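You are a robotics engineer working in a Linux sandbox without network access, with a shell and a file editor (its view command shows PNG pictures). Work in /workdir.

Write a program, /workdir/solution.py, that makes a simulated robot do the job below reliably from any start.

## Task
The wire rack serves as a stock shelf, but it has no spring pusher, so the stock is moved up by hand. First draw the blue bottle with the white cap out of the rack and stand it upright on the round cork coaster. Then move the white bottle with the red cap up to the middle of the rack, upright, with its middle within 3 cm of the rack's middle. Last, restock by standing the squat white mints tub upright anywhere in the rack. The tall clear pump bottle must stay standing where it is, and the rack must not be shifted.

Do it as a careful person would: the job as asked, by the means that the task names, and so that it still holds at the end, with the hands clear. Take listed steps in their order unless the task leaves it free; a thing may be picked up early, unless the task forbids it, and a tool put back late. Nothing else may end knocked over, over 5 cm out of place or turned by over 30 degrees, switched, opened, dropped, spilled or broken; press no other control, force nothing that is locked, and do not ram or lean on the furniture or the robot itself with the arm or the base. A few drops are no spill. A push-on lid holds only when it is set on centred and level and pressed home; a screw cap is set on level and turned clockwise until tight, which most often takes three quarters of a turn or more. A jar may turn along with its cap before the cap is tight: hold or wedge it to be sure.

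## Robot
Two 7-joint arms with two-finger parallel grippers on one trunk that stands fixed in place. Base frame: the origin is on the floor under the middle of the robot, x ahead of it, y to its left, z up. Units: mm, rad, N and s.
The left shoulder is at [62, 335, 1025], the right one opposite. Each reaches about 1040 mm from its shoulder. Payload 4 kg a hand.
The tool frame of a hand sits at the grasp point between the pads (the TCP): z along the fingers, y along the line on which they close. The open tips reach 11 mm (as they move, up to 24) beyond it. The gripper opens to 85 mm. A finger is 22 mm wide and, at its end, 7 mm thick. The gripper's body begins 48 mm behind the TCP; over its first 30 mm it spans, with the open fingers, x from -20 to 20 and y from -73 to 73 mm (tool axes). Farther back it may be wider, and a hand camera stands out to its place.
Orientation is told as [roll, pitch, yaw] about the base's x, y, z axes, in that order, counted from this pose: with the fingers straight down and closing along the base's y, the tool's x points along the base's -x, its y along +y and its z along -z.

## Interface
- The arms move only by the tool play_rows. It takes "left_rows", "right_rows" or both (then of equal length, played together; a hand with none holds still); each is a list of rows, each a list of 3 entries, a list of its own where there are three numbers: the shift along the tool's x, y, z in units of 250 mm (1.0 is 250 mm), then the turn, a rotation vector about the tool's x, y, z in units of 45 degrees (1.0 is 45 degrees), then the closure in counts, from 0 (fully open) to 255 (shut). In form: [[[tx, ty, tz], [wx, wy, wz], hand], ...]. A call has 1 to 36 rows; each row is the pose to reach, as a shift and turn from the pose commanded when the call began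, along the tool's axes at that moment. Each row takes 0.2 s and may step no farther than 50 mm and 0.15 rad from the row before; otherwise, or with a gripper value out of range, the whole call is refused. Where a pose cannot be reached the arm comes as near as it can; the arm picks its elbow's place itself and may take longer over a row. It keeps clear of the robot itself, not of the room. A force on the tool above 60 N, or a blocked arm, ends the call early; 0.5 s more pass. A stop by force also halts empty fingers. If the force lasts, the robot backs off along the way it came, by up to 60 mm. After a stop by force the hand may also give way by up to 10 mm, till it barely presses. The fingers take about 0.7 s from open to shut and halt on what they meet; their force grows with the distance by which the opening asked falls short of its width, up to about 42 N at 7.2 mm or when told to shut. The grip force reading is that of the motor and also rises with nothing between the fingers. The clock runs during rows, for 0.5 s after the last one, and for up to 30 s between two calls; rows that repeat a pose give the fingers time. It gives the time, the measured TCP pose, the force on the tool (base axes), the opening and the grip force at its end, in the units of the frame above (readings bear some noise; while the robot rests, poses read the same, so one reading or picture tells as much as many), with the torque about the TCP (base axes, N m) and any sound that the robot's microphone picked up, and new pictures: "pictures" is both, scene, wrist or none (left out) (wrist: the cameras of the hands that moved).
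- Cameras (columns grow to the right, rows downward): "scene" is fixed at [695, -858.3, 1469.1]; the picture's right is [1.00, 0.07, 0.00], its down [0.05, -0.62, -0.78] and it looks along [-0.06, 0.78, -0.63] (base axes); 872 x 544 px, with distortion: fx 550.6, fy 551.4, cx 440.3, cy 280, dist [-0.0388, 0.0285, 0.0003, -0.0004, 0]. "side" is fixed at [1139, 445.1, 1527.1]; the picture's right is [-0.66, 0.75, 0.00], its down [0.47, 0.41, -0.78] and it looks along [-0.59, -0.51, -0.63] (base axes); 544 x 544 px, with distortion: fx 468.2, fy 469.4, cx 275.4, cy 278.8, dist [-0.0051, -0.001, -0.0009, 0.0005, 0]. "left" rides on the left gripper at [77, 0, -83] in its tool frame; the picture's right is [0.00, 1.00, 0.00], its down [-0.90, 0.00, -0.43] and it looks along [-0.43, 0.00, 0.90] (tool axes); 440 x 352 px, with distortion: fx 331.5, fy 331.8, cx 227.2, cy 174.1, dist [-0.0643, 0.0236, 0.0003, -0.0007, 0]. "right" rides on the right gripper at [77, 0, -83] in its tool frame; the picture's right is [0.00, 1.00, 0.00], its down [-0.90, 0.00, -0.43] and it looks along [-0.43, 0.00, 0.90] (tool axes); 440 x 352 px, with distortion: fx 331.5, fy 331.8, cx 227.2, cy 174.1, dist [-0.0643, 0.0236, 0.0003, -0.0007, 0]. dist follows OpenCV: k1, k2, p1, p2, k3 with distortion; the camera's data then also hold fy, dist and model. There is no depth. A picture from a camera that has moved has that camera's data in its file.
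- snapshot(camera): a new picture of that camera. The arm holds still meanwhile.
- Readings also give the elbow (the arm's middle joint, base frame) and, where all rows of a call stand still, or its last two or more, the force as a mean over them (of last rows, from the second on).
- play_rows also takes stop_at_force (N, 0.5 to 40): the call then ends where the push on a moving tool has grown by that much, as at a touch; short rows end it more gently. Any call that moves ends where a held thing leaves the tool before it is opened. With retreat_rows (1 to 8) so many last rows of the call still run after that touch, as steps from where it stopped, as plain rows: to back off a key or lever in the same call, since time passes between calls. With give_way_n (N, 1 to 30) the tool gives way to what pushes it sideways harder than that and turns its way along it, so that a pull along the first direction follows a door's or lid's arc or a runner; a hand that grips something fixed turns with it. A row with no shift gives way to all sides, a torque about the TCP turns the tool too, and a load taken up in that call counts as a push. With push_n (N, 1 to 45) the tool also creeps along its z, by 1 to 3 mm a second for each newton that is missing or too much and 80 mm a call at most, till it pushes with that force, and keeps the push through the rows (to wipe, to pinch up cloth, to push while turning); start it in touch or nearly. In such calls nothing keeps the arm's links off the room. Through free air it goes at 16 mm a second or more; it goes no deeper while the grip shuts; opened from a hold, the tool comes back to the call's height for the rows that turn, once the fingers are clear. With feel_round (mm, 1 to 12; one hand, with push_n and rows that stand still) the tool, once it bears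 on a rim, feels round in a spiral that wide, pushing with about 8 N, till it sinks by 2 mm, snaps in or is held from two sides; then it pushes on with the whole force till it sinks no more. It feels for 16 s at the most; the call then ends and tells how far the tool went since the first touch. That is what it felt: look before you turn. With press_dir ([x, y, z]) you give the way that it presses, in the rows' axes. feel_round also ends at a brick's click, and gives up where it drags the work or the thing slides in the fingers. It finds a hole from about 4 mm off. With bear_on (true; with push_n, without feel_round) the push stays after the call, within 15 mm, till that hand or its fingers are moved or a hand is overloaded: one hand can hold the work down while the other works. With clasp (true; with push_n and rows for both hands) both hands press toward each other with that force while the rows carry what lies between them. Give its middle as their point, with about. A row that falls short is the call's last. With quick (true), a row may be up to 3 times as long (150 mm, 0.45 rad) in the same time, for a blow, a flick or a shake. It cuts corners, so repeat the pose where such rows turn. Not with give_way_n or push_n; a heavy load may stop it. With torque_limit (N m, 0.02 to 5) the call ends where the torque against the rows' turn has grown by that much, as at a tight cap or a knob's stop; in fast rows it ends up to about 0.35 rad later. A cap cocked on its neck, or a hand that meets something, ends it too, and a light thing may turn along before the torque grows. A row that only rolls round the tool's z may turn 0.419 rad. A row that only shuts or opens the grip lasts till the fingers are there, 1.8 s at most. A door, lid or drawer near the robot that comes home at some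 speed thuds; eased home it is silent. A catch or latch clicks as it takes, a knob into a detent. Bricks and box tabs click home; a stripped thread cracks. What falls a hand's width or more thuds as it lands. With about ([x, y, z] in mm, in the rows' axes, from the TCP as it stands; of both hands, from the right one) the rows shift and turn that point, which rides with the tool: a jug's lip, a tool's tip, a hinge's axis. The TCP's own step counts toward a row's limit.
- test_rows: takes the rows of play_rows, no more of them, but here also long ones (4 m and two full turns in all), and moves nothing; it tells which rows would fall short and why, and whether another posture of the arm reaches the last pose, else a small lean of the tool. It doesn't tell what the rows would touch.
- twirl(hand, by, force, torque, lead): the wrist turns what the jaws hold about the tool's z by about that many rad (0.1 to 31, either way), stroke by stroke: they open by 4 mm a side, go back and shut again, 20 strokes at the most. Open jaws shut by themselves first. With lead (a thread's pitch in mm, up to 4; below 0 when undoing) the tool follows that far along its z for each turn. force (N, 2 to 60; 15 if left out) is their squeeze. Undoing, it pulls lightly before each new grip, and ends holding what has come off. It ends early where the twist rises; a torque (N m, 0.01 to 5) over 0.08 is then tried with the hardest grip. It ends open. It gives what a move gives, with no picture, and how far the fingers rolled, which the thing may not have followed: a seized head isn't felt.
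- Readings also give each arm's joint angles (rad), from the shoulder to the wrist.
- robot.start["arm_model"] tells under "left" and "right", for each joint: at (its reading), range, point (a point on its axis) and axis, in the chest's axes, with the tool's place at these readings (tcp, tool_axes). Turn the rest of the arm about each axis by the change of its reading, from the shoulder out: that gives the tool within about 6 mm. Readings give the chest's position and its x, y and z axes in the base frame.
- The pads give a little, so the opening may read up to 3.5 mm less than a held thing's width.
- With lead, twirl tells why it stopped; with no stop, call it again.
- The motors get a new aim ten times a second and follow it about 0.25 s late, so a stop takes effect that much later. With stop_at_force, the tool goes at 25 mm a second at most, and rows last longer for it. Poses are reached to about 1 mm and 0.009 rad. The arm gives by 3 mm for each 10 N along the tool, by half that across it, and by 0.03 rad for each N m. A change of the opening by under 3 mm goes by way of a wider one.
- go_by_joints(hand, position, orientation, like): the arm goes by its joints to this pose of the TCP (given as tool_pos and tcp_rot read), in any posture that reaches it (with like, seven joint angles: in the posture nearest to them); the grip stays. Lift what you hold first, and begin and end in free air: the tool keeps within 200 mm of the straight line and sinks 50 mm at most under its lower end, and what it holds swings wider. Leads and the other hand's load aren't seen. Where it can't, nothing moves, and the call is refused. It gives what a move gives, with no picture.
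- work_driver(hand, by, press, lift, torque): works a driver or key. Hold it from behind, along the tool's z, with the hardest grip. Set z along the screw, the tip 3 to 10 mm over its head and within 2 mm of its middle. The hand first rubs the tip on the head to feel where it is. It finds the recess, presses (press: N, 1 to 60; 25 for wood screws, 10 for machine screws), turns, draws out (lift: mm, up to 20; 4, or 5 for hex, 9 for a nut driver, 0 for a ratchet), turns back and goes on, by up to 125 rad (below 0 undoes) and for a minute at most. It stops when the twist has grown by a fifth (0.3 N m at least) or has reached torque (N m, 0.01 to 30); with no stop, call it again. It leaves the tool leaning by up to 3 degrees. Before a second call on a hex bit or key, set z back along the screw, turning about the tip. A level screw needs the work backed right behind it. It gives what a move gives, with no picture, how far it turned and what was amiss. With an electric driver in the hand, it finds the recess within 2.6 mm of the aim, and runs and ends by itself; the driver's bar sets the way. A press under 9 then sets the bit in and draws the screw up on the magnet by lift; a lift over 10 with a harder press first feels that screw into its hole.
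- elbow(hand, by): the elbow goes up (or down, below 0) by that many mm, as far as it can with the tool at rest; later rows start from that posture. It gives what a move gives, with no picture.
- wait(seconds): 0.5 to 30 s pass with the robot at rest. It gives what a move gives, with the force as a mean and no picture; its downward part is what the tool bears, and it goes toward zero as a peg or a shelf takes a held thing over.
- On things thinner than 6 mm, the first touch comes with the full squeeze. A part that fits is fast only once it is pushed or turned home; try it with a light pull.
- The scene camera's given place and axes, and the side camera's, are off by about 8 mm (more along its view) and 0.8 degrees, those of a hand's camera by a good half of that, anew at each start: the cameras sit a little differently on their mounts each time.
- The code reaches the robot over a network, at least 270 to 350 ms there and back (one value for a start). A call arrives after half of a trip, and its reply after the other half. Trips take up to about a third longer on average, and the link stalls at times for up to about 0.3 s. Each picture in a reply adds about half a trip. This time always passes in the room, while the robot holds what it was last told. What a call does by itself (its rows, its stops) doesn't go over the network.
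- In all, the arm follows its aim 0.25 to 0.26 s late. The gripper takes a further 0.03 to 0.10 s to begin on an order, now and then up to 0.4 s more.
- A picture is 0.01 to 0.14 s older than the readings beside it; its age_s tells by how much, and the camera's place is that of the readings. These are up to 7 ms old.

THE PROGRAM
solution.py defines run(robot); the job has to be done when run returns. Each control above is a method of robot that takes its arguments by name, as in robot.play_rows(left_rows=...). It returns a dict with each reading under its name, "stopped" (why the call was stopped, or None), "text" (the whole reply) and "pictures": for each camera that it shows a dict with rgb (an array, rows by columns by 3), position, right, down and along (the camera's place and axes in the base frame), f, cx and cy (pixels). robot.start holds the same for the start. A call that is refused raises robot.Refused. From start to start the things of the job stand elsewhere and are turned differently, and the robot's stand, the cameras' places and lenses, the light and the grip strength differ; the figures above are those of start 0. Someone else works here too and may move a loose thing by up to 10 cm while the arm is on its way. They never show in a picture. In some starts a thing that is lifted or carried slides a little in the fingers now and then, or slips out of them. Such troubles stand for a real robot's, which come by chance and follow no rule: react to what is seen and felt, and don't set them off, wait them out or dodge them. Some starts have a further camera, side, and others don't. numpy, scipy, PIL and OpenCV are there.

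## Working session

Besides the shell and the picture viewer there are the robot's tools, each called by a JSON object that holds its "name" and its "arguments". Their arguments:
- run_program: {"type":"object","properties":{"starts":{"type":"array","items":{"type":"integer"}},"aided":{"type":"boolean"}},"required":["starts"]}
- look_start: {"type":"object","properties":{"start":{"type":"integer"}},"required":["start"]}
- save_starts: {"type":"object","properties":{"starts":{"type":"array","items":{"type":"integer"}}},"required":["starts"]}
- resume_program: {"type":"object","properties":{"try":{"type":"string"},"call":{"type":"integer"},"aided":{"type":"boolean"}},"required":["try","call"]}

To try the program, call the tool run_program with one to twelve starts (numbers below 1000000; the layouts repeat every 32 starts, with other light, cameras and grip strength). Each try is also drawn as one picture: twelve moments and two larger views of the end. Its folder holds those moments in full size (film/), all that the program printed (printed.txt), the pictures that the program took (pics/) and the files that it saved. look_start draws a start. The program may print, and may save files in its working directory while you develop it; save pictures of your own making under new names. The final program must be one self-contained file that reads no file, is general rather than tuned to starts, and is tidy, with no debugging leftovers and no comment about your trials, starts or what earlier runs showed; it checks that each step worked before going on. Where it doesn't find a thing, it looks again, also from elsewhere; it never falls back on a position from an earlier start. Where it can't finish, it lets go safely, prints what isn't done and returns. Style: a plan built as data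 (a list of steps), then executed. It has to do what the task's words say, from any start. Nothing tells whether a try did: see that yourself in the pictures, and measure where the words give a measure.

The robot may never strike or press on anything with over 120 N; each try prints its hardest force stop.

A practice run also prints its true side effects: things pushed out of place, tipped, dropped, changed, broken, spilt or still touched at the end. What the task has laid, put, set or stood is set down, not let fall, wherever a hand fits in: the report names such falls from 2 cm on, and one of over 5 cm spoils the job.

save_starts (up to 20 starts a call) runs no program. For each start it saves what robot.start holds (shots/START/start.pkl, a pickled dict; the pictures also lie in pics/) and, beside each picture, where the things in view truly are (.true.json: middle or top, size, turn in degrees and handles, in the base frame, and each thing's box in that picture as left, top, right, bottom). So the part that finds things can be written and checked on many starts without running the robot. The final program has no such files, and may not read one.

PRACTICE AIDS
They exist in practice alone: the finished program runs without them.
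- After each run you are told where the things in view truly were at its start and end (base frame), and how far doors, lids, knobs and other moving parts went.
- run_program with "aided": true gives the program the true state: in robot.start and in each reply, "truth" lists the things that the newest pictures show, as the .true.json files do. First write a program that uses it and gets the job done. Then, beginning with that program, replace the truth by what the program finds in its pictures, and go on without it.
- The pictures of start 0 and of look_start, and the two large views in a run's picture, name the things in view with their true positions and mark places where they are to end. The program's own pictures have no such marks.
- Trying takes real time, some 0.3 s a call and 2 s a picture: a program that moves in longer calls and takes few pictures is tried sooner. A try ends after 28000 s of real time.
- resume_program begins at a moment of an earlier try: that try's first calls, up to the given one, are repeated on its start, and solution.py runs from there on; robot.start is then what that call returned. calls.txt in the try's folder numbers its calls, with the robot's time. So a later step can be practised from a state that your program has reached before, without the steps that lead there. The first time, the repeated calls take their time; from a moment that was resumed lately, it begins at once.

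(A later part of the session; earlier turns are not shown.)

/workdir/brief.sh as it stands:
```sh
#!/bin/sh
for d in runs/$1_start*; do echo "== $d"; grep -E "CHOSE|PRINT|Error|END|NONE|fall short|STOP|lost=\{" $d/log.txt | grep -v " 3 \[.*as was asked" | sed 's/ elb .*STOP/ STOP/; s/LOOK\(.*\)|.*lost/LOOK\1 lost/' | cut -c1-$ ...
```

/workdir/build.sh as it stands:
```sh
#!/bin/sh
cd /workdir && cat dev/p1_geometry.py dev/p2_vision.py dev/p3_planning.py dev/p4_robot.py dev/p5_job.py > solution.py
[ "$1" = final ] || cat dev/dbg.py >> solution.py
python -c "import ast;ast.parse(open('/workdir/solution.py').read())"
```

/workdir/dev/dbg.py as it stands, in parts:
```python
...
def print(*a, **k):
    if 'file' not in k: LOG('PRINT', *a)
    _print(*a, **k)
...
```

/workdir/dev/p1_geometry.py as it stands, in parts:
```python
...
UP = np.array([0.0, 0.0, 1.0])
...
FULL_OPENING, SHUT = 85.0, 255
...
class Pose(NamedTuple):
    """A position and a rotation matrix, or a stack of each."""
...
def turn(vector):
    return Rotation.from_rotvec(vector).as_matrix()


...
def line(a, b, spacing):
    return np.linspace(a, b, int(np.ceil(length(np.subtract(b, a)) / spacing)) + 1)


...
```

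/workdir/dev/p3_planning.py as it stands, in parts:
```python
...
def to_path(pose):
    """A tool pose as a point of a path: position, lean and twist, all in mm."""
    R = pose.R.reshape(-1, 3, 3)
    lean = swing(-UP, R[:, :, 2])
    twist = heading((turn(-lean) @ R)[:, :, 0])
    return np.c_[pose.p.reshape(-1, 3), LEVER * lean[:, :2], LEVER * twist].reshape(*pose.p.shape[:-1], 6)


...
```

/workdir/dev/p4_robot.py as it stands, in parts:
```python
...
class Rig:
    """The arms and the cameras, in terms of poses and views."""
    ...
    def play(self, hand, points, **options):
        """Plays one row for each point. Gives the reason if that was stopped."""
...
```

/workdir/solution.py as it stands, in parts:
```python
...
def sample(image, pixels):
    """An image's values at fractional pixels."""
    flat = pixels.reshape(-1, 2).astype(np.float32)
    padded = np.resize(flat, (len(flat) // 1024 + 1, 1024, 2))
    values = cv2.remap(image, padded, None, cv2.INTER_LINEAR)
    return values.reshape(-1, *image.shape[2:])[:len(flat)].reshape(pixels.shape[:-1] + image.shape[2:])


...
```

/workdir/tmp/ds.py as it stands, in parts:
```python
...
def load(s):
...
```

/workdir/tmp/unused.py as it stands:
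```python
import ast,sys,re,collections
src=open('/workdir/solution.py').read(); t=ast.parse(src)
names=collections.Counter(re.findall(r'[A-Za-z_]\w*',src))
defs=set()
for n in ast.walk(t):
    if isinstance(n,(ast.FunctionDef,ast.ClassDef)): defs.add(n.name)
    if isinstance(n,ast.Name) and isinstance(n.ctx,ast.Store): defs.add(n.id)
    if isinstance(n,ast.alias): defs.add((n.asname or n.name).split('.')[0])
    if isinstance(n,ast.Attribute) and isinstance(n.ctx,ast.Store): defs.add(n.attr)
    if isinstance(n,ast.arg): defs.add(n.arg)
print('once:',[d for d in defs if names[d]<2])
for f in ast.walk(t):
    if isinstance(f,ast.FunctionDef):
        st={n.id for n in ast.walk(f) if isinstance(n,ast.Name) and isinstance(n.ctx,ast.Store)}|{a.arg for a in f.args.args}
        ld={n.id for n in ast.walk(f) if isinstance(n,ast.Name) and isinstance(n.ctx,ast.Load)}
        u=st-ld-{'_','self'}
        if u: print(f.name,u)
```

{"name": "run_program", "arguments": {"starts": [480,360,364,354,358,371], "aided": true}}

```text
start 480: the program ran to its end; ended at 429 s after 168 calls; force stops 0; side effects: none; picture: runs/022_start480/film.png
truly, at the start (base frame, mm): hand lotion bottle middle [702.0, -214.0, 825.0], turned -90.0 degrees; coaster top [633.0, 227.0, 774.0], turned 82.0 degrees; lens cleaner bottle middle [890.0, -242.0, 827.0], turned -91.0 degrees; wire rack top [767.0, -156.0, 778.0], turned -90.0 degrees; mints tub middle [720.0, -449.0, 794.0], turned -90.0 degrees; hand gel bottle middle [827.0, -233.0, 848.0], turned -92.0 degrees; hand lotion cap middle [702.0, -214.0, 892.0], turned -90.0 degrees; coaster middle [633.0, 227.0, 771.0], turned 82.0 degrees; mints cap middle [720.0, -449.0, 820.0], turned -90.0 degrees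; gel pump middle [827.0, -226.0, 961.0], slid to -0.0 (shut 0.0, open 14.0)
truly, at the end (base frame, mm): hand lotion bottle middle [631.0, 228.0, 831.0], turned -91.0 degrees; coaster top [633.0, 227.0, 774.0], turned 82.0 degrees; lens cleaner bottle middle [766.0, -156.0, 836.0], turned -106.0 degrees; wire rack top [767.0, -156.0, 778.0], turned -90.0 degrees; mints tub middle [770.0, -60.0, 804.0], turned -90.0 degrees; hand gel bottle middle [827.0, -233.0, 848.0], turned -92.0 degrees; hand lotion cap middle [631.0, 228.0, 898.0], turned -91.0 degrees; gel pump middle [827.0, -226.0, 961.0], slid to -0.0 (shut 0.0, open 14.0); gel pump collar middle [827.0, -233.0, 860.0], turned -92.0 degrees; lens cleaner cap middle [766.0, -155.0, 902.0], turned -106.0 degrees
truly, parts that move: gel pump slides from 0 (shut) to 14 (open) mm: -0 at the start, -0 to -0 on the way, -0 at the end
Trouble: the white bottle has slipped out of the fingers

start 360: the program ran to its end; ended at 340 s after 142 calls; force stops 0; side effects: none; picture: runs/022_start360/film.png
truly, at the start (base frame, mm): hand lotion bottle middle [759.0, 55.0, 794.0], turned 14.0 degrees; coaster top [735.0, 371.0, 774.0], turned -104.0 degrees; lens cleaner bottle middle [871.0, -16.0, 825.0], turned -97.0 degrees; wire rack top [805.0, -15.0, 778.0], turned -90.0 degrees; mints tub middle [770.0, -330.0, 794.0], turned -90.0 degrees; hand gel bottle middle [877.0, -216.0, 848.0], turned -90.0 degrees; hand lotion cap middle [761.0, 122.0, 790.0], turned 14.0 degrees
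truly, at the end (base frame, mm): hand lotion bottle middle [735.0, 369.0, 831.0], turned -117.0 degrees; coaster top [735.0, 371.0, 774.0], turned -104.0 degrees; lens cleaner bottle middle [804.0, -16.0, 836.0], turned -99.0 degrees; wire rack top [805.0, -16.0, 778.0], turned -90.0 degrees; mints tub middle [802.0, -98.0, 805.0], turned -80.0 degrees; hand gel bottle middle [877.0, -216.0, 848.0], turned -90.0 degrees; hand lotion cap middle [735.0, 369.0, 898.0], turned -117.0 degrees
truly, parts that move: gel pump slides from 0 (shut) to 14 (open) mm: -0 at the start, -0 to -0 on the way, -0 at the end; latch of network plug A turns from 0 (shut) to 4 (open) degrees: -0 at the start, -0 to -0 on the way, -0 at the end
Trouble: the blue bottle has slipped out of the fingers

start 364: the program ran to its end; ended at 558 s after 238 calls; force stops 0; side effects: none; picture: runs/022_start364/film.png
truly, at the start (base frame, mm): hand lotion bottle middle [752.0, 170.0, 825.0], turned -90.0 degrees; coaster top [702.0, 643.0, 774.0], turned 116.0 degrees; lens cleaner bottle middle [892.0, 170.0, 825.0], turned -90.0 degrees; wire rack top [822.0, 170.0, 778.0], turned -90.0 degrees; mints tub middle [770.0, -115.0, 794.0], turned -90.0 degrees; hand gel bottle middle [877.0, 250.0, 849.0], turned -90.0 degrees
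truly, at the end (base frame, mm): hand lotion bottle middle [700.0, 642.0, 831.0], turned -87.0 degrees; coaster top [702.0, 643.0, 774.0], turned 116.0 degrees; lens cleaner bottle middle [821.0, 169.0, 836.0], turned -100.0 degrees; wire rack top [822.0, 170.0, 778.0], turned -90.0 degrees; mints tub middle [819.0, 74.0, 805.0], turned 163.0 degrees; hand gel bottle middle [877.0, 250.0, 849.0], turned -90.0 degrees; hand lotion cap middle [700.0, 642.0, 898.0], turned -87.0 degrees; gel pump middle [876.0, 255.0, 962.0], slid to -0.0 (shut 0.0, open 14.0)
truly, parts that move: gel pump slides from 0 (shut) to 14 (open) mm: -0 at the start, -0 to -0 on the way, -0 at the end; latch of network plug A turns from 0 (shut) to 4 (open) degrees: -0 at the start, -0 to -0 on the way, -0 at the end
Trouble: the white bottle has slipped out of the fingers
Trouble: the mints tub has slipped out of the fingers

start 354: the program ran to its end; ended at 250 s after 113 calls; force stops 0; side effects: none; picture: runs/022_start354/film.png
truly, at the start (base frame, mm): hand lotion bottle middle [795.0, 174.0, 825.0], turned -91.0 degrees; coaster top [801.0, 407.0, 774.0], turned 72.0 degrees; lens cleaner bottle middle [892.0, 181.0, 825.0], turned -89.0 degrees; wire rack top [832.0, 96.0, 778.0], turned -90.0 degrees; mints tub middle [770.0, -189.0, 794.0], turned -90.0 degrees; hand gel bottle middle [882.0, 14.0, 848.0], turned -91.0 degrees; hand lotion cap middle [795.0, 174.0, 892.0], turned -91.0 degrees; mints cap middle [770.0, -189.0, 820.0], turned -90.0 degrees; lens cleaner cap middle [892.0, 181.0, 892.0], turned -89.0 degrees
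truly, at the end (base frame, mm): hand lotion bottle middle [801.0, 403.0, 831.0], turned -89.0 degrees; coaster top [801.0, 407.0, 774.0], turned 72.0 degrees; lens cleaner bottle middle [830.0, 92.0, 836.0], turned -88.0 degrees; wire rack top [832.0, 96.0, 778.0], turned -90.0 degrees; mints tub middle [834.0, 175.0, 804.0], turned -90.0 degrees; hand gel bottle middle [882.0, 14.0, 848.0], turned -91.0 degrees; hand lotion cap middle [801.0, 403.0, 898.0], turned -89.0 degrees
truly, parts that move: gel pump slides from 0 (shut) to 14 (open) mm: -0 at the start, -0 to -0 on the way, -0 at the end; latch of network plug A turns from 0 (shut) to 4 (open) degrees: -0 at the start, -0 to -0 on the way, -0 at the end

start 358: the program ran to its end; ended at 296 s after 137 calls; force stops 0; side effects: none; picture: runs/022_start358/film.png
truly, at the start (base frame, mm): hand lotion bottle middle [752.0, -84.0, 825.0], turned -90.0 degrees; coaster top [821.0, 253.0, 774.0], turned 49.0 degrees; lens cleaner bottle middle [890.0, -84.0, 825.0], turned -91.0 degrees; wire rack top [822.0, -14.0, 778.0], turned -90.0 degrees; mints tub middle [770.0, -369.0, 794.0], turned -90.0 degrees; hand gel bottle middle [877.0, -215.0, 848.0], turned -90.0 degrees; hand lotion cap middle [752.0, -84.0, 892.0], turned -90.0 degrees
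truly, at the end (base frame, mm): hand lotion bottle middle [820.0, 253.0, 831.0], turned -89.0 degrees; coaster top [821.0, 253.0, 774.0], turned 49.0 degrees; lens cleaner bottle middle [823.0, -13.0, 836.0], turned -92.0 degrees; wire rack top [822.0, -14.0, 778.0], turned -90.0 degrees; mints tub middle [820.0, -96.0, 805.0], turned -68.0 degrees; hand gel bottle middle [877.0, -215.0, 848.0], turned -90.0 degrees; hand lotion cap middle [820.0, 253.0, 898.0], turned -89.0 degrees
truly, parts that move: gel pump slides from 0 (shut) to 14 (open) mm: -0 at the start, -0 to -0 on the way, -0 at the end

start 371: the program ran to its end; ended at 630 s after 280 calls; force stops 0; side effects: none; picture: runs/022_start371/film.png
truly, at the start (base frame, mm): hand lotion bottle middle [752.0, 11.0, 825.0], turned -90.0 degrees; coaster top [794.0, 488.0, 774.0], turned -44.0 degrees; lens cleaner bottle middle [892.0, 11.0, 825.0], turned -90.0 degrees; wire rack top [822.0, -59.0, 778.0], turned -90.0 degrees; mints tub middle [770.0, -274.0, 794.0], turned -90.0 degrees; hand gel bottle middle [877.0, -140.0, 848.0], turned -90.0 degrees; hand lotion cap middle [752.0, 11.0, 892.0], turned -90.0 degrees
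truly, at the end (base frame, mm): hand lotion bottle middle [793.0, 491.0, 831.0], turned 131.0 degrees; coaster top [794.0, 488.0, 774.0], turned -44.0 degrees; lens cleaner bottle middle [822.0, -59.0, 836.0], turned -90.0 degrees; wire rack top [822.0, -59.0, 778.0], turned -90.0 degrees; mints tub middle [823.0, 23.0, 804.0], turned 108.0 degrees; hand gel bottle middle [877.0, -140.0, 848.0], turned -90.0 degrees; hand lotion cap middle [793.0, 491.0, 898.0], turned 131.0 degrees
truly, parts that move: gel pump slides from 0 (shut) to 14 (open) mm: -0 at the start, -0 to -0 on the way, -0 at the end; latch of network plug A turns from 0 (shut) to 4 (open) degrees: -0 at the start, -0 to -0 on the way, -0 at the end
Trouble: the blue bottle has slipped out of the fingers
Trouble: the mints tub has slipped out of the fingers
```

```bash
cd /workdir; ./brief.sh 022 130 16 | grep -v LOOK
```

```text
== runs/022_start354
[18 46s cpu24] CHOSE blue bottle l c1.7 h128-0 play9.0 lean41^ spin[2.1 1.8] goal[800.6 411.4 774. ] 7.9s
[28 90s cpu28] PRINT FAKE slide blue bottle
[54 125s cpu46] CHOSE white bottle l c1.9 h128-3 play9.0 lean37^ spin[1.2 0.8] goal[832.1  97.2 778. ] 8.5s
[64 158s cpu50] PRINT FAKE slide white bottle
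[84 186s cpu69] CHOSE mints tub l c3.8 h58-0 play9.0 lean33^ spin[-28.  -26.2] goal[834.  179.1 778. ] 9.7s
[94 223s cpu73] PRINT FAKE slide mints tub
[113 248s cpu80] END
== runs/022_start358
[18 47s cpu18] PRINT FAKE moved blue bottle
[18 47s cpu18] PRINT FAKE moved coaster
[19 47s cpu26] CHOSE blue bottle l c2.2 h132-1 play9.0 lean46^ spin[24.1 27.2] goal[880.7 183.3 774. ] 7.3s
[26 79s cpu38] CHOSE blue bottle l c1.7 h125-0 play9.0 lean41^ spin[-0.6  0.2] goal[822.  255.3 774. ] 6.0s
[61 145s cpu57] CHOSE white bottle r c1.8 h127-1 play9.0 lean45^ spin[-4.4 -4.4] goal[821.5 -15.5 778. ] 6.1s
[95 209s cpu70] PRINT FAKE moved mints tub
[96 209s cpu77] CHOSE mints tub r c3.0 h55+1 play9.0 lean22^ spin[25.6 51.6] goal[819.6 -97.5 778. ] 7.5s
[103 227s cpu91] CHOSE mints tub r c2.9 h55+1 play9.0 lean21^ spin[32.3 52.5] goal[819.5 -97.7 778. ] 9.4s
[137 293s cpu104] END
== runs/022_start360
[18 46s cpu27] CHOSE blue bottle l c4.2 h51-8 play9.0 lean65^ spin[83.6 42.1] goal[736.2 369.3 774. ] 11.2s
[28 97s cpu32] PRINT FAKE drop at [750.9  65.9 942.9]
[30 100s cpu32] PRINT Trouble: the blue bottle has slipped out of the fingers
[57 154s cpu51] CHOSE blue bottle r c2.8 h71-8 play9.0 lean78^ spin[56.5 42.7] goal[736.2 369.3 774. ] 7.2s
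[87 227s cpu70] CHOSE white bottle r c1.7 h127-0 play9.0 lean43^ spin[-1.4 -1.6] goal[805.  -17.2 778. ] 6.5s
[113 278s cpu88] CHOSE mints tub r c2.7 h55+2 play9.0 lean20^ spin[44.8 53.7] goal[803.2 -99.  778. ] 9.6s
[142 338s cpu99] END
== runs/022_start364
[19 52s cpu24] CHOSE blue bottle l c1.7 h128-1 play9.0 lean36^ spin[-1.4 -1.5] goal[701.4 643.2 774. ] 7.4s
[54 127s cpu43] CHOSE white bottle l c2.4 h131-3 play9.0 lean41^ spin[19.4 19.7] goal[821.1 168.8 778. ] 7.7s
[65 160s cpu47] PRINT FAKE drop at [858.7 160.5 930.5]
[67 163s cpu47] PRINT Trouble: the white bottle has slipped out of the fingers
[97 218s cpu64] CHOSE white bottle l c3.3 h52-8 play9.0 lean52^ spin[42.3 45.9] goal[821.2 168.9 778. ] 7.5s
[127 280s cpu82] CHOSE mints tub l c3.0 h53+1 play9.0 lean26^ spin[-41.3 -54.3] goal[819.  73. 778.] 8.9s
[138 317s cpu86] PRINT FAKE drop at [801.3  61.6 942.3]
[140 320s cpu86] PRINT Trouble: the mints tub has slipped out of the fingers
[169 375s cpu138]   path NONE 7.3s ends 60.0 -0.1
[169 375s cpu146]   path NONE 7.8s ends 60.0 -0.1
[169 375s cpu155]   path NONE 9.4s ends 60.0 3.5
[169 375s cpu165]   path NONE 10.2s ends 60.0 0.1
== runs/022_start371
[19 46s cpu26] CHOSE blue bottle l c1.7 h128-0 play9.0 lean41^ spin[2.1 1.8] goal[794.6 490.6 774. ] 8.5s
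[30 92s cpu31] PRINT FAKE drop at [767.2  39.  997.4]
[32 95s cpu31] PRINT Trouble: the blue bottle has slipped out of the fingers
[62 148s cpu73] CHOSE blue bottle r c11.2 h52-7 play9.0 lean70^ spin[-85.5  32.1] goal[740. 340. 768.]R 30.5s
[97 250s cpu92] CHOSE blue bottle l c1.7 h125-1 play9.0 lean42^ spin[-0.5 -0.4] goal[794.6 490.6 774. ] 3.9s
[132 304s cpu111] CHOSE white bottle l c1.9 h129-1 play9.0 lean46^ spin[-0.  -0.8] goal[821.9 -59.4 778. ] 7.9s
[167 365s cpu133] CHOSE mints tub r c3.6 h54+2 play9.0 lean29^ spin[57.9 51.3] goal[824.   36.6 778. ] 9.3s
[178 401s cpu140] PRINT FAKE drop at [ 724.4 -162.1  986. ]
[180 404s cpu140] PRINT Trouble: the mints tub has slipped out of the fingers
[210 456s cpu188] CHOSE mints tub r c11.3 h53-9 play9.0 lean77^ spin[-30.4   2.2] goal[740. 220. 768.]R 34.6s
[246 560s cpu217] CHOSE mints tub l c3.3 h55+1 play9.0 lean25^ spin[-44.3 -49.6] goal[823.9  22.6 778. ] 11.7s
[280 628s cpu234] END
== runs/022_start480
[19 52s cpu29] CHOSE blue bottle r c1.7 h125-1 play9.0 lean43^ spin[3.8 3.9] goal[630.6 228.3 774. ] 9.5s
[54 137s cpu63] CHOSE white bottle r c7.6 h148+2 play9.0 lean21^ spin[ -1.  -43.8] goal[ 766.3 -144.1  778. ] 22.3s
[66 204s cpu75] PRINT FAKE drop at [ 732.2 -260.2 1057.5]
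[68 207s cpu75] PRINT Trouble: the white bottle has slipped out of the fingers
[98 263s cpu97] CHOSE white bottle r c4.4 h124-8 play9.0 lean36v spin[-177.7  -41.8] goal[ 766.  -155.4  778. ] 12.0s
[134 355s cpu126] CHOSE mints tub r c2.5 h55+2 play9.0 lean17^ spin[51.7 51.8] goal[768.5 -59.4 778. ] 11.7s
[168 426s cpu141] END
```

```bash
cd /workdir && ./build.sh final && python tmp/unused.py; awk 'length > 120 {print FNR": "length}' solution.py; wc -l solution.py; grep -n -i "open(\|pickle\|truth\|LOG(\|FAKE\|debug\|nudging\|UNHOOKING\b" solution.py; grep -n "print(" solution.py; sed -n '/^def unhooking/,/^class Grip/p' solution.py; sed -n '/^def run/,$p' solution.py; ./brief.sh 022 130 30 | sed -n '/start364/,/start371/p' | tail -8
```

```text
once: []
1589 solution.py
307:        red, green, blue = np.log(self.rgb + 12).transpose(2, 0, 1)
951:def unhooking(room, body, start):
973:    lead_in = unhooking(room, body, start)
1565:                print(f"Trouble: {trouble}")
1586:        print(f"Giving up: {error!r}")
1589:        print(f"Not done: {step.task}")
def unhooking(room, body, start):
    """A thing that stands caught under a wire would take the rack along if it were just lifted.

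    Gives the path that tips it on its foot and draws it out along its axis, or None if it is not caught.
    That path may rock a loose neighbour a little, to keep off the rack."""
    if body.load is None:
        return None
    thing = body.load.carried(ORIGIN, start)
    lifted = stack([thing.pose.shifted(by * UP) for by in (0, 8, 16)])
    if thing.tilt > 0.3 or thing.foot[2] > TABLE + 9 or room.gaps(lifted, thing_spheres(thing.name))[:, 1].min() > -3:
        return None
    shares, drawn = np.array([(0, 0.33, 0.67, 1, 1, 1, 1), (0, 0, 0, 0, 7, 14, 21)])
    tips = np.vstack([ring(tilt, 0, 36) for tilt in np.arange(0.08, 0.4, 0.04)])[:, None] * shares[:, None]
    R = turn(tips.reshape(-1, 3)).reshape(*tips.shape, 3)
    feet = thing.foot + thing.radius * length(tips)[..., None] * UP + drawn[:, None] * (R @ thing.axis)
    poses = Pose(feet + R @ (start.p - thing.foot), R @ start.R)
    costs = tightness(body.gaps(room, poses, nudge=NUDGE)).sum(-1)
    return to_path(poses.at(costs.argmin()))


def find_path(room, body, start, goal):
    """A path between two tool poses, or None. It is narrow only where it has to be."""
    lead_in = unhooking(room, body, start)
    if lead_in is None:
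        lead_in = to_path(start)[None]
    for least in (3, 1, -1):
        passage = Passage(room, body, to_pose(lead_in[-1]), goal, least)
        if distances_along(passage.ends)[-1] < 12:
            return np.vstack([lead_in, passage.ends[1]])
        path = passage.rough_path()
        if path is not None:
            return np.vstack([lead_in[:-1], passage.smooth(path)])
    return None


class Grip(NamedTuple):
def run(robot):
    job = Job(robot)
    try:
        job.execute(PLAN)
    except Exception as error:                  # whatever it is, the hand still has to let go safely
        print(f"Giving up: {error!r}")
    job.leave()
    for step in job.steps_left(PLAN):
        print(f"Not done: {step.task}")
[169 375s cpu138]   path NONE 7.3s ends 60.0 -0.1
[169 375s cpu146]   path NONE 7.8s ends 60.0 -0.1
[169 375s cpu155]   path NONE 9.4s ends 60.0 3.5
[169 375s cpu165]   path NONE 10.2s ends 60.0 0.1
[170 375s cpu182] CHOSE mints tub l c18.6 h54-5 play4.0 lean55v spin[131.6  46.5] goal[740. 460. 768.]R 82.7s
[204 484s cpu224] CHOSE mints tub l c2.8 h55+2 play9.0 lean23^ spin[-53.9 -54.2] goal[818.6  73.  778. ] 11.7s
[238 555s cpu240] END
== runs/022_start371
```

```bash
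cd /workdir && python - <<'E'
p='dev/p3_planning.py'; s=open(p).read()
old="    shares, drawn = np.array([(0, 0.33, 0.67, 1, 1, 1, 1), (0, 0, 0, 0, 7, 14, 21)])\n"
new="    shares, drawn = np.array([(0, 0.33, 0.67, 1, 1, 1, 1), (0, 0, 0, 0, 7, 14, 21)])    # of the tilt; mm along the axis\n"
assert s.count(old)==1; open(p,'w').write(s.replace(old,new))
E
./build.sh final; awk 'length > 120 {print FNR": "length}' solution.py; md5sum solution.py; cp solution.py tmp/final_candidate.py
python - <<'E'
import random
r=random.Random(); lay=r.sample(range(32),32)
print([32*r.randrange(4000,30000)+l for l in lay]); print(lay)
E
```

```text
f8c767b1455fec6906787380d98ebae4  solution.py
[908145, 225336, 255114, 896339, 889567, 247069, 458283, 368512, 537403, 366636, 141160, 743140, 924597, 232909, 667335, 255235, 220905, 721881, 453874, 847311, 152546, 371543, 693414, 502017, 380526, 149726, 696820, 294245, 829718, 779002, 268828, 303664]
[17, 24, 10, 19, 31, 29, 11, 0, 27, 12, 8, 4, 21, 13, 7, 3, 9, 25, 18, 15, 2, 23, 6, 1, 14, 30, 20, 5, 22, 26, 28, 16]
```

{"name": "run_program", "arguments": {"starts": [908145,225336,255114,896339,889567,247069]}}

```text
start 908145: the program ran to its end; ended at 337 s after 125 calls; force stops 0; side effects: hand gel tipped; hand gel was pushed out of place; picture: runs/023_start908145/film.png
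truly, at the start (base frame, mm): hand lotion bottle middle [752.0, -263.0, 825.0], turned -90.0 degrees; coaster top [781.0, 173.0, 774.0], turned 94.0 degrees; lens cleaner bottle middle [940.0, -291.0, 827.0], turned -91.0 degrees; wire rack top [817.0, -205.0, 778.0], turned -90.0 degrees; mints tub middle [770.0, -498.0, 794.0], turned -90.0 degrees; hand gel bottle middle [876.0, -283.0, 848.0], turned -96.0 degrees; hand lotion cap middle [752.0, -263.0, 892.0], turned -90.0 degrees
truly, at the end (base frame, mm): hand lotion bottle middle [780.0, 172.0, 831.0], turned -92.0 degrees; coaster top [781.0, 173.0, 774.0], turned 95.0 degrees; lens cleaner bottle middle [819.0, -205.0, 836.0], turned -98.0 degrees; wire rack top [818.0, -206.0, 778.0], turned -90.0 degrees; mints tub middle [820.0, -108.0, 804.0], turned -88.0 degrees; hand gel bottle middle [778.0, -281.0, 808.0], turned -95.0 degrees; gel pump middle [667.0, -272.0, 789.0], slid to -0.0 (shut 0.0, open 14.0); gel pump collar middle [767.0, -281.0, 807.0], turned -95.0 degrees
truly, parts that move: gel pump slides from 0 (shut) to 14 (open) mm: -0 at the start, -0 to -0 on the way, -0 at the end

start 225336: the program ran to its end; ended at 279 s after 118 calls; force stops 0; side effects: none; picture: runs/023_start225336/film.png
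truly, at the start (base frame, mm): hand lotion bottle middle [802.0, 103.0, 825.0], turned -90.0 degrees; coaster top [860.0, 460.0, 774.0], turned -11.0 degrees; lens cleaner bottle middle [941.0, 102.0, 825.0], turned -88.0 degrees; wire rack top [872.0, 103.0, 778.0], turned -90.0 degrees; mints tub middle [820.0, -182.0, 794.0], turned -90.0 degrees; hand gel bottle middle [855.0, 196.0, 811.0], turned -85.0 degrees
truly, at the end (base frame, mm): hand lotion bottle middle [861.0, 463.0, 831.0], turned -89.0 degrees; coaster top [860.0, 460.0, 774.0], turned -11.0 degrees; lens cleaner bottle middle [872.0, 103.0, 836.0], turned -88.0 degrees; wire rack top [872.0, 103.0, 778.0], turned -90.0 degrees; mints tub middle [870.0, 21.0, 805.0], turned -91.0 degrees; hand gel bottle middle [855.0, 196.0, 811.0], turned -85.0 degrees; hand lotion cap middle [861.0, 463.0, 898.0], turned -89.0 degrees
truly, parts that move: gel pump slides from 0 (shut) to 14 (open) mm: -0 at the start, -0 to -0 on the way, -0 at the end

start 255114: the program ran to its end; ended at 280 s after 124 calls; force stops 0; side effects: none; picture: runs/023_start255114/film.png
truly, at the start (base frame, mm): hand lotion bottle middle [752.0, 74.0, 825.0], turned -90.0 degrees; coaster top [753.0, 425.0, 774.0], turned -107.0 degrees; lens cleaner bottle middle [892.0, 74.0, 825.0], turned -90.0 degrees; wire rack top [822.0, 4.0, 778.0], turned -90.0 degrees; mints tub middle [770.0, -211.0, 794.0], turned -90.0 degrees; hand gel bottle middle [892.0, 2.0, 851.0], turned -89.0 degrees; hand lotion cap middle [752.0, 74.0, 892.0], turned -90.0 degrees; mints cap middle [770.0, -211.0, 820.0], turned -90.0 degrees
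truly, at the end (base frame, mm): hand lotion bottle middle [752.0, 425.0, 831.0], turned -91.0 degrees; coaster top [753.0, 425.0, 774.0], turned -107.0 degrees; lens cleaner bottle middle [817.0, 14.0, 836.0], turned -88.0 degrees; wire rack top [822.0, 4.0, 778.0], turned -90.0 degrees; mints tub middle [820.0, -78.0, 805.0], turned -94.0 degrees; hand gel bottle middle [892.0, 2.0, 851.0], turned -89.0 degrees; hand lotion cap middle [752.0, 425.0, 898.0], turned -91.0 degrees
truly, parts that move: gel pump slides from 0 (shut) to 14 (open) mm: -0 at the start, -0 to -0 on the way, -0 at the end; latch of network plug A turns from 0 (shut) to 4 (open) degrees: -0 at the start, -0 to -0 on the way, -0 at the end

start 896339: the program ran to its end; ended at 288 s after 124 calls; force stops 0; side effects: none; picture: runs/023_start896339/film.png
truly, at the start (base frame, mm): hand lotion bottle middle [752.0, 11.0, 825.0], turned -90.0 degrees; coaster top [794.0, 488.0, 774.0], turned -44.0 degrees; lens cleaner bottle middle [892.0, 11.0, 825.0], turned -90.0 degrees; wire rack top [822.0, -59.0, 778.0], turned -90.0 degrees; mints tub middle [770.0, -274.0, 794.0], turned -90.0 degrees; hand gel bottle middle [877.0, -140.0, 848.0], turned -90.0 degrees; hand lotion cap middle [752.0, 11.0, 892.0], turned -90.0 degrees
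truly, at the end (base frame, mm): hand lotion bottle middle [795.0, 489.0, 831.0], turned -92.0 degrees; coaster top [794.0, 488.0, 774.0], turned -44.0 degrees; lens cleaner bottle middle [821.0, -58.0, 836.0], turned -91.0 degrees; wire rack top [822.0, -59.0, 778.0], turned -90.0 degrees; mints tub middle [824.0, 37.0, 804.0], turned -87.0 degrees; hand gel bottle middle [877.0, -140.0, 848.0], turned -90.0 degrees; hand lotion cap middle [795.0, 489.0, 898.0], turned -92.0 degrees
truly, parts that move: gel pump slides from 0 (shut) to 14 (open) mm: -0 at the start, -0 to -0 on the way, -0 at the end; latch of network plug A turns from 0 (shut) to 4 (open) degrees: -0 at the start, -0 to -0 on the way, -0 at the end

start 889567: the program ran to its end; ended at 297 s after 123 calls; force stops 0; side effects: none; picture: runs/023_start889567/film.png
truly, at the start (base frame, mm): hand lotion bottle middle [802.0, -129.0, 825.0], turned -90.0 degrees; coaster top [792.0, 342.0, 774.0], turned -109.0 degrees; lens cleaner bottle middle [942.0, -129.0, 825.0], turned -90.0 degrees; wire rack top [872.0, -199.0, 778.0], turned -90.0 degrees; mints tub middle [820.0, -414.0, 794.0], turned -90.0 degrees; hand gel bottle middle [927.0, -281.0, 848.0], turned -90.0 degrees
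truly, at the end (base frame, mm): hand lotion bottle middle [792.0, 345.0, 831.0], turned -90.0 degrees; coaster top [792.0, 342.0, 774.0], turned -109.0 degrees; lens cleaner bottle middle [871.0, -199.0, 836.0], turned -91.0 degrees; wire rack top [872.0, -199.0, 778.0], turned -90.0 degrees; mints tub middle [874.0, -118.0, 804.0], turned -163.0 degrees; hand gel bottle middle [927.0, -281.0, 848.0], turned -90.0 degrees; hand lotion cap middle [792.0, 345.0, 898.0], turned -90.0 degrees
truly, parts that move: gel pump slides from 0 (shut) to 14 (open) mm: -0 at the start, -0 to -0 on the way, -0 at the end

start 247069: the program ran to its end; ended at 296 s after 123 calls; force stops 0; side effects: none; picture: runs/023_start247069/film.png
truly, at the start (base frame, mm): hand lotion bottle middle [752.0, 223.0, 825.0], turned -90.0 degrees; coaster top [739.0, 712.0, 774.0], turned -164.0 degrees; lens cleaner bottle middle [884.0, 254.0, 827.0], turned -100.0 degrees; wire rack top [822.0, 163.0, 778.0], turned -90.0 degrees; mints tub middle [770.0, -72.0, 794.0], turned -90.0 degrees; hand gel bottle middle [890.0, 56.0, 812.0], turned -118.0 degrees; hand lotion cap middle [752.0, 223.0, 892.0], turned -90.0 degrees; mints cap middle [770.0, -72.0, 820.0], turned -90.0 degrees
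truly, at the end (base frame, mm): hand lotion bottle middle [738.0, 713.0, 831.0], turned -89.0 degrees; coaster top [739.0, 712.0, 774.0], turned -164.0 degrees; lens cleaner bottle middle [819.0, 158.0, 836.0], turned -109.0 degrees; wire rack top [822.0, 163.0, 778.0], turned -90.0 degrees; mints tub middle [824.0, 258.0, 804.0], turned -50.0 degrees; hand gel bottle middle [890.0, 56.0, 812.0], turned -118.0 degrees
truly, parts that move: gel pump slides from 0 (shut) to 14 (open) mm: -0 at the start, -0 to -0 on the way, -0 at the end; latch of network plug A turns from 0 (shut) to 4 (open) degrees: -0 at the start, -0 to -0 on the way, -0 at the end
```

View /workdir/runs/023_start908145/film.png

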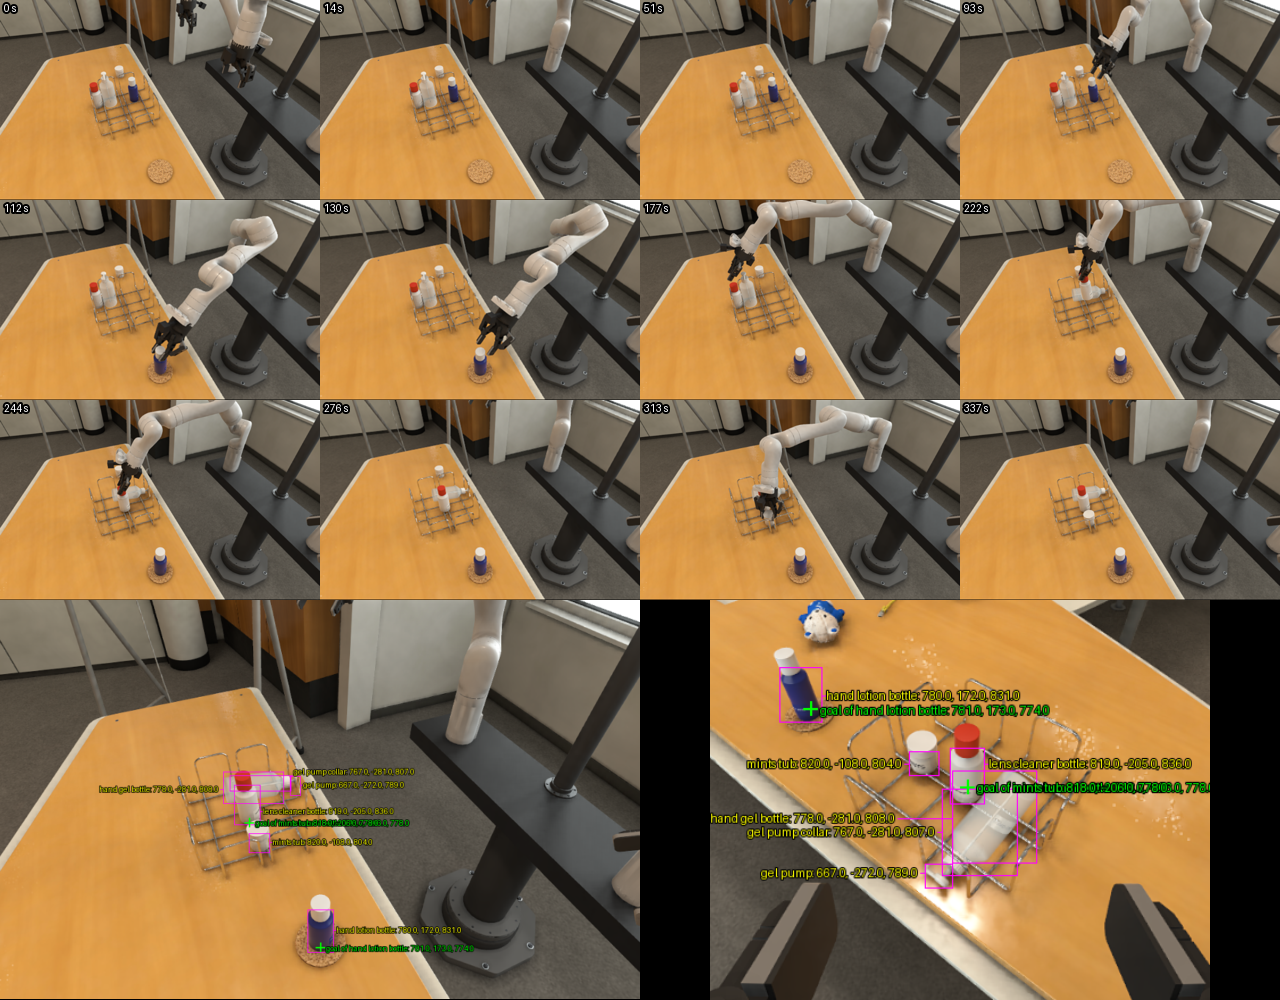

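```bash
cd /workdir && sed -n '50,78p' runs/023_start908145/calls.txt | tr '\n' ';'; echo; ls runs/023_start908145/pics | grep png | tr '\n' ' '; ls runs/023_start908145/film; cat runs/023_start908145/printed.txt
```

```text
50 138.7 s snapshot;51 139.3 s snapshot;52 139.8 s snapshot;53 140.4 s snapshot;54 170.8 s test_rows;55 172.3 s play_rows;56 176.4 s play_rows;57 176.7 s snapshot;58 177.3 s snapshot;59 177.9 s snapshot;60 178.4 s snapshot;61 183.3 s play_rows;62 186.4 s play_rows;63 188.0 s play_rows;64 214.7 s play_rows;65 218.6 s play_rows;66 221.8 s play_rows;67 222.1 s snapshot;68 222.8 s snapshot;69 223.4 s snapshot;70 223.9 s snapshot;71 232.4 s play_rows;72 234.3 s play_rows;73 237.8 s play_rows;74 238.1 s snapshot;75 238.7 s snapshot;76 239.3 s snapshot;77 239.8 s snapshot;78 243.2 s play_rows;
000_left.png 000_right.png 000_scene.png 000_side.png 005_scene.png 006_side.png 008_left.png 011_left.png 013_left.png 017_right.png 020_right.png 022_right.png 029_scene.png 030_side.png 031_left.png 032_right.png 040_scene.png 041_side.png 042_left.png 043_right.png 047_scene.png 048_side.png 049_left.png 050_right.png 052_scene.png 053_side.png 054_left.png 055_right.png 062_scene.png 063_side.png 064_left.png 065_right.png 070_scene.png 071_side.png 072_left.png 073_right.png 082_scene.png 083_side.png 084_left.png 085_right.png 090_scene.png 091_side.png 092_left.png 093_right.png 095_scene.png 096_side.png 097_left.png 098_right.png 104_scene.png 105_side.png 106_left.png 107_right.png 112_scene.png 113_side.png 114_left.png 115_right.png 122_scene.png 123_side.png 124_left.png 125_right.png 128_scene.png 129_side.png 130_left.png 131_right.png 133_scene.png 134_side.png 135_left.png 136_right.png 141_scene.png 142_side.png 143_left.png 144_right.png 00_0s.png
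01_14s.png
02_51s.png
03_93s.png
04_112s.png
05_130s.png
06_177s.png
07_222s.png
08_244s.png
09_276s.png
10_313s.png
11_337s.png
```

```bash
cd /workdir && cat > solution.py <<'E'
def run(robot):
    s = robot.start
    print({k: s[k] for k in s if k.startswith('right_') and 'joint' not in k}, s.get('stopped'))
    seen = {}
    for c in ('scene', 'side', 'right'):
        r = robot.snapshot(camera=c)
        for t in r.get('truth') or []:
            if 'centre' in t and ('gel bottle' in t['name'] or 'lens cleaner bottle' in t['name']): seen[t['name']] = (t['centre'], t.get('tilt'))
    print(seen)
E
```

```text
(no output)
```

{"name": "resume_program", "arguments": {"try": "023_start908145", "call": 63, "aided": true}}

```text
start 908145: the program ran to its end; ended at 187 s after 3 calls; force stops 0; side effects: lens cleaner/cap is still touched; hand gel pump is still touched; picture: runs/024_start908145/film.png
truly, at the start (base frame, mm): hand lotion bottle middle [752.0, -263.0, 825.0], turned -90.0 degrees; coaster top [781.0, 173.0, 774.0], turned 94.0 degrees; lens cleaner bottle middle [940.0, -291.0, 827.0], turned -91.0 degrees; wire rack top [817.0, -205.0, 778.0], turned -90.0 degrees; mints tub middle [770.0, -498.0, 794.0], turned -90.0 degrees; hand gel bottle middle [876.0, -283.0, 848.0], turned -96.0 degrees; hand lotion cap middle [752.0, -263.0, 892.0], turned -90.0 degrees
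truly, at the end (base frame, mm): hand lotion bottle middle [780.0, 171.0, 831.0], turned -91.0 degrees; coaster top [781.0, 173.0, 774.0], turned 95.0 degrees; lens cleaner bottle middle [941.0, -291.0, 827.0], turned -93.0 degrees; wire rack top [817.0, -205.0, 778.0], turned -90.0 degrees; mints tub middle [770.0, -498.0, 794.0], turned -90.0 degrees; hand gel bottle middle [876.0, -282.0, 848.0], turned -95.0 degrees; lens cleaner cap middle [935.0, -290.0, 893.0], turned -93.0 degrees; gel pump collar middle [876.0, -282.0, 860.0], turned -95.0 degrees; gel pump middle [875.0, -274.0, 961.0], slid to -0.0 (shut 0.0, open 14.0); wire rack middle [817.0, -205.0, 823.0], turned -91.0 degrees; mints cap middle [770.0, -498.0, 820.0], turned -90.0 degrees
truly, parts that move: gel pump slides from 0 (shut) to 14 (open) mm: -0 at the start, -0 to -0 on the way, -0 at the end
{'right_tool_pos': [937.6, -290.7, 915.6], 'right_tcp_rot': [0.003, 0.562, 2.994], 'right_ft_force': [0.4, 0.3, 3.7], 'right_mean force': [0.59, -0.07, 3.61], 'right_wrist_torque': [0.02, 0.3, 0.0], 'right_opening': 36.0, 'right_gripper_force': 30.6, 'right_elbow': [466.9, -289.6, 1132.7]} None
{'lens cleaner bottle': ([941.0, -291.0, 827.0], 5), 'hand gel bottle': ([876.0, -282.0, 848.0], 1)}
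```

{"name": "resume_program", "arguments": {"try": "023_start908145", "call": 64, "aided": true}}

```text
start 908145: the program ran to its end; ended at 214 s after 3 calls; force stops 0; side effects: hand gel tipped; hand gel was pushed out of place; lens cleaner/cap is still touched; picture: runs/025_start908145/film.png
truly, at the start (base frame, mm): hand lotion bottle middle [752.0, -263.0, 825.0], turned -90.0 degrees; coaster top [781.0, 173.0, 774.0], turned 94.0 degrees; lens cleaner bottle middle [940.0, -291.0, 827.0], turned -91.0 degrees; wire rack top [817.0, -205.0, 778.0], turned -90.0 degrees; mints tub middle [770.0, -498.0, 794.0], turned -90.0 degrees; hand gel bottle middle [876.0, -283.0, 848.0], turned -96.0 degrees; hand lotion cap middle [752.0, -263.0, 892.0], turned -90.0 degrees
truly, at the end (base frame, mm): hand lotion bottle middle [780.0, 171.0, 831.0], turned -91.0 degrees; coaster top [781.0, 173.0, 774.0], turned 95.0 degrees; lens cleaner bottle middle [919.0, -336.0, 877.0], turned -95.0 degrees; wire rack top [818.0, -205.0, 778.0], turned -90.0 degrees; mints tub middle [770.0, -498.0, 794.0], turned -90.0 degrees; hand gel bottle middle [780.0, -267.0, 809.0], turned -75.0 degrees; lens cleaner cap middle [908.0, -349.0, 942.0], turned -95.0 degrees; wire rack middle [818.0, -205.0, 823.0], turned -91.0 degrees; mints cap middle [770.0, -498.0, 820.0], turned -90.0 degrees; gel pump collar middle [769.0, -271.0, 806.0], turned -75.0 degrees; gel pump middle [674.0, -298.0, 786.0], slid to -0.0 (shut 0.0, open 14.0)
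truly, parts that move: gel pump slides from 0 (shut) to 14 (open) mm: -0 at the start, -0 to -0 on the way, -0 at the end
{'right_tool_pos': [909.3, -354.2, 963.7], 'right_tcp_rot': [-0.274, 0.583, 2.791], 'right_ft_force': [-0.2, -0.7, 0.5], 'right_wrist_torque': [-0.01, 0.02, 0.01], 'right_opening': 36.2, 'right_gripper_force': 30.7, 'right_elbow': [419.0, -328.9, 1246.3]} None
{'lens cleaner bottle': ([919.0, -336.0, 877.0], 15), 'hand gel bottle': ([780.0, -267.0, 809.0], 100)}
```

```bash
cd /workdir && ./build.sh final && ls runs/024_start908145/pics | grep png | tr '\n' ' ' && python - <<'E'
import cv2,json,glob,numpy as np
d='/workdir/runs/024_start908145/pics/'
tiles=[]
for c in('scene','side','right'):
    f=sorted(glob.glob(d+f'*_{c}.png'))[-1]; im=cv2.imread(f); j=json.load(open(f[:-4]+'.json'))
    if c=='right': tiles.append(cv2.resize(im,(500,400))); continue
    j=j.get('camera',j) if isinstance(j.get('camera'),dict) else j
    p=np.array([905,-287,930])-j['position']; z=p@j['along']; u=j['f']*(p@j['right'])/z+j['cx']; v=j['f']*(p@j['down'])/z+j['cy']
    r=130*j['f']/z; s=200/r
    tiles.append(cv2.warpAffine(im,np.array([[s,0,200-s*u],[0,s,200-s*v]]),(400,400),flags=cv2.INTER_CUBIC))
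cv2.imwrite('/workdir/tmp/contact.png',np.hstack(tiles))
E
```

```text
082_scene.png 083_side.png 084_right.png 
```

View /workdir/tmp/contact.png

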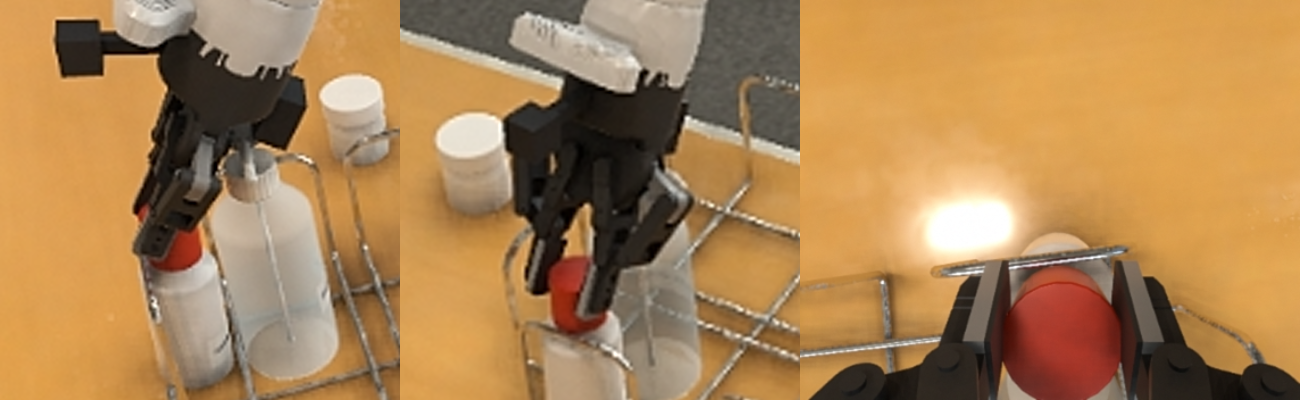

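```bash
cd /workdir && cat > tmp/probe_tail.py <<'E'

def run(robot):
    robot.start = {**robot.start, 'pictures': robot.start.get('pictures') or {}}
    rig = Rig(robot); rig.closures['right'] = SHUT
    start = rig.aims['right']; foot = np.array([945.5, -291.5, 768.5])
    def pose(tx, ty, lift):
        R = turn(np.cross(UP, (tx, ty, 0))); f = foot + (26 * np.hypot(tx, ty) + lift) * UP
        return to_path(Pose(f + R @ (start.p - foot), R @ start.R))
    last = to_path(start)
    for stage in STAGES:
        goal = pose(*stage); pts = line(last, goal, 4)[1:]; last = goal
        stop = rig.play('right', pts, stop_at_force=5); F = rig.readings['right_ft_force']
        tr = {t['name']: t for t in robot.snapshot(camera='scene').get('truth') or [] if 'centre' in t}
        p, r = tr.get('hand gel bottle', {}), tr.get('wire rack', {})
        print(stage, 'F', F, 'pump', p.get('centre'), p.get('tilt'), 'rack', r.get('centre'), (stop or '')[:20])
E
cat > probe.sh <<'E'
#!/bin/sh
cd /workdir && ./build.sh final && echo "STAGES = $1" >> solution.py && cat tmp/probe_tail.py >> solution.py
E
chmod +x probe.sh; ./probe.sh "[(round(-0.09*s,3), round(-0.19*s,3), 0) for s in (0.12,0.25,0.37,0.5,0.62,0.75,0.87,1)] + [(-0.09,-0.19,10),(-0.09,-0.19,20)]"
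```

```text
(no output)
```

{"name": "resume_program", "arguments": {"try": "023_start908145", "call": 63, "aided": true}}

```text
start 908145: the program ran to its end; ended at 205 s after 20 calls; force stops 0; side effects: lens cleaner/cap is still touched; picture: runs/026_start908145/film.png
truly, at the start (base frame, mm): hand lotion bottle middle [752.0, -263.0, 825.0], turned -90.0 degrees; coaster top [781.0, 173.0, 774.0], turned 94.0 degrees; lens cleaner bottle middle [940.0, -291.0, 827.0], turned -91.0 degrees; wire rack top [817.0, -205.0, 778.0], turned -90.0 degrees; mints tub middle [770.0, -498.0, 794.0], turned -90.0 degrees; hand gel bottle middle [876.0, -283.0, 848.0], turned -96.0 degrees; hand lotion cap middle [752.0, -263.0, 892.0], turned -90.0 degrees
truly, at the end (base frame, mm): hand lotion bottle middle [780.0, 171.0, 831.0], turned -91.0 degrees; coaster top [781.0, 173.0, 774.0], turned 95.0 degrees; lens cleaner bottle middle [937.0, -302.0, 849.0], turned -92.0 degrees; wire rack top [819.0, -205.0, 778.0], turned -89.0 degrees; mints tub middle [770.0, -498.0, 794.0], turned -90.0 degrees; hand gel bottle middle [877.0, -280.0, 848.0], turned -94.0 degrees; lens cleaner cap middle [925.0, -314.0, 913.0], turned -92.0 degrees; gel pump collar middle [877.0, -280.0, 860.0], turned -94.0 degrees; gel pump middle [878.0, -272.0, 961.0], slid to -0.0 (shut 0.0, open 14.0); wire rack middle [819.0, -205.0, 823.0], turned -90.0 degrees; mints cap middle [770.0, -498.0, 820.0], turned -90.0 degrees
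truly, parts that move: gel pump slides from 0 (shut) to 14 (open) mm: -0 at the start, -0 to 2.9 on the way, -0 at the end
(-0.011, -0.023, 0) F [-0.3, 0.6, 4.9] pump [875.0, -283.0, 849.0] 1 rack [817.0, -205.0, 823.0] 
(-0.022, -0.048, 0) F [0.3, 0.2, 4.4] pump [874.0, -286.0, 849.0] 3 rack [817.0, -205.0, 823.0] 
(-0.033, -0.07, 0) F [0.6, -0.6, 4.8] pump [873.0, -287.0, 850.0] 4 rack [817.0, -205.0, 823.0] 
(-0.045, -0.095, 0) F [0.4, 0.1, 5.4] pump [872.0, -290.0, 850.0] 6 rack [817.0, -205.0, 823.0] 
(-0.056, -0.118, 0) F [0.2, 0.4, 5.7] pump [871.0, -292.0, 851.0] 7 rack [817.0, -205.0, 823.0] 
(-0.068, -0.143, 0) F [-0.1, 0.3, 5.4] pump [870.0, -294.0, 851.0] 9 rack [817.0, -205.0, 823.0] 
(-0.078, -0.165, 0) F [0.3, 0.3, 6.1] pump [870.0, -295.0, 852.0] 10 rack [817.0, -205.0, 823.0] 
(-0.09, -0.19, 0) F [-0.7, 0.3, 6.2] pump [868.0, -298.0, 852.0] 12 rack [817.0, -205.0, 823.0] 
(-0.09, -0.19, 10) F [-1.8, 0.6, -0.7] pump [878.0, -278.0, 849.0] 2 rack [818.0, -205.0, 823.0] 
(-0.09, -0.19, 20) F [-1.0, -0.9, -0.4] pump [877.0, -280.0, 848.0] 0 rack [819.0, -205.0, 823.0]
```

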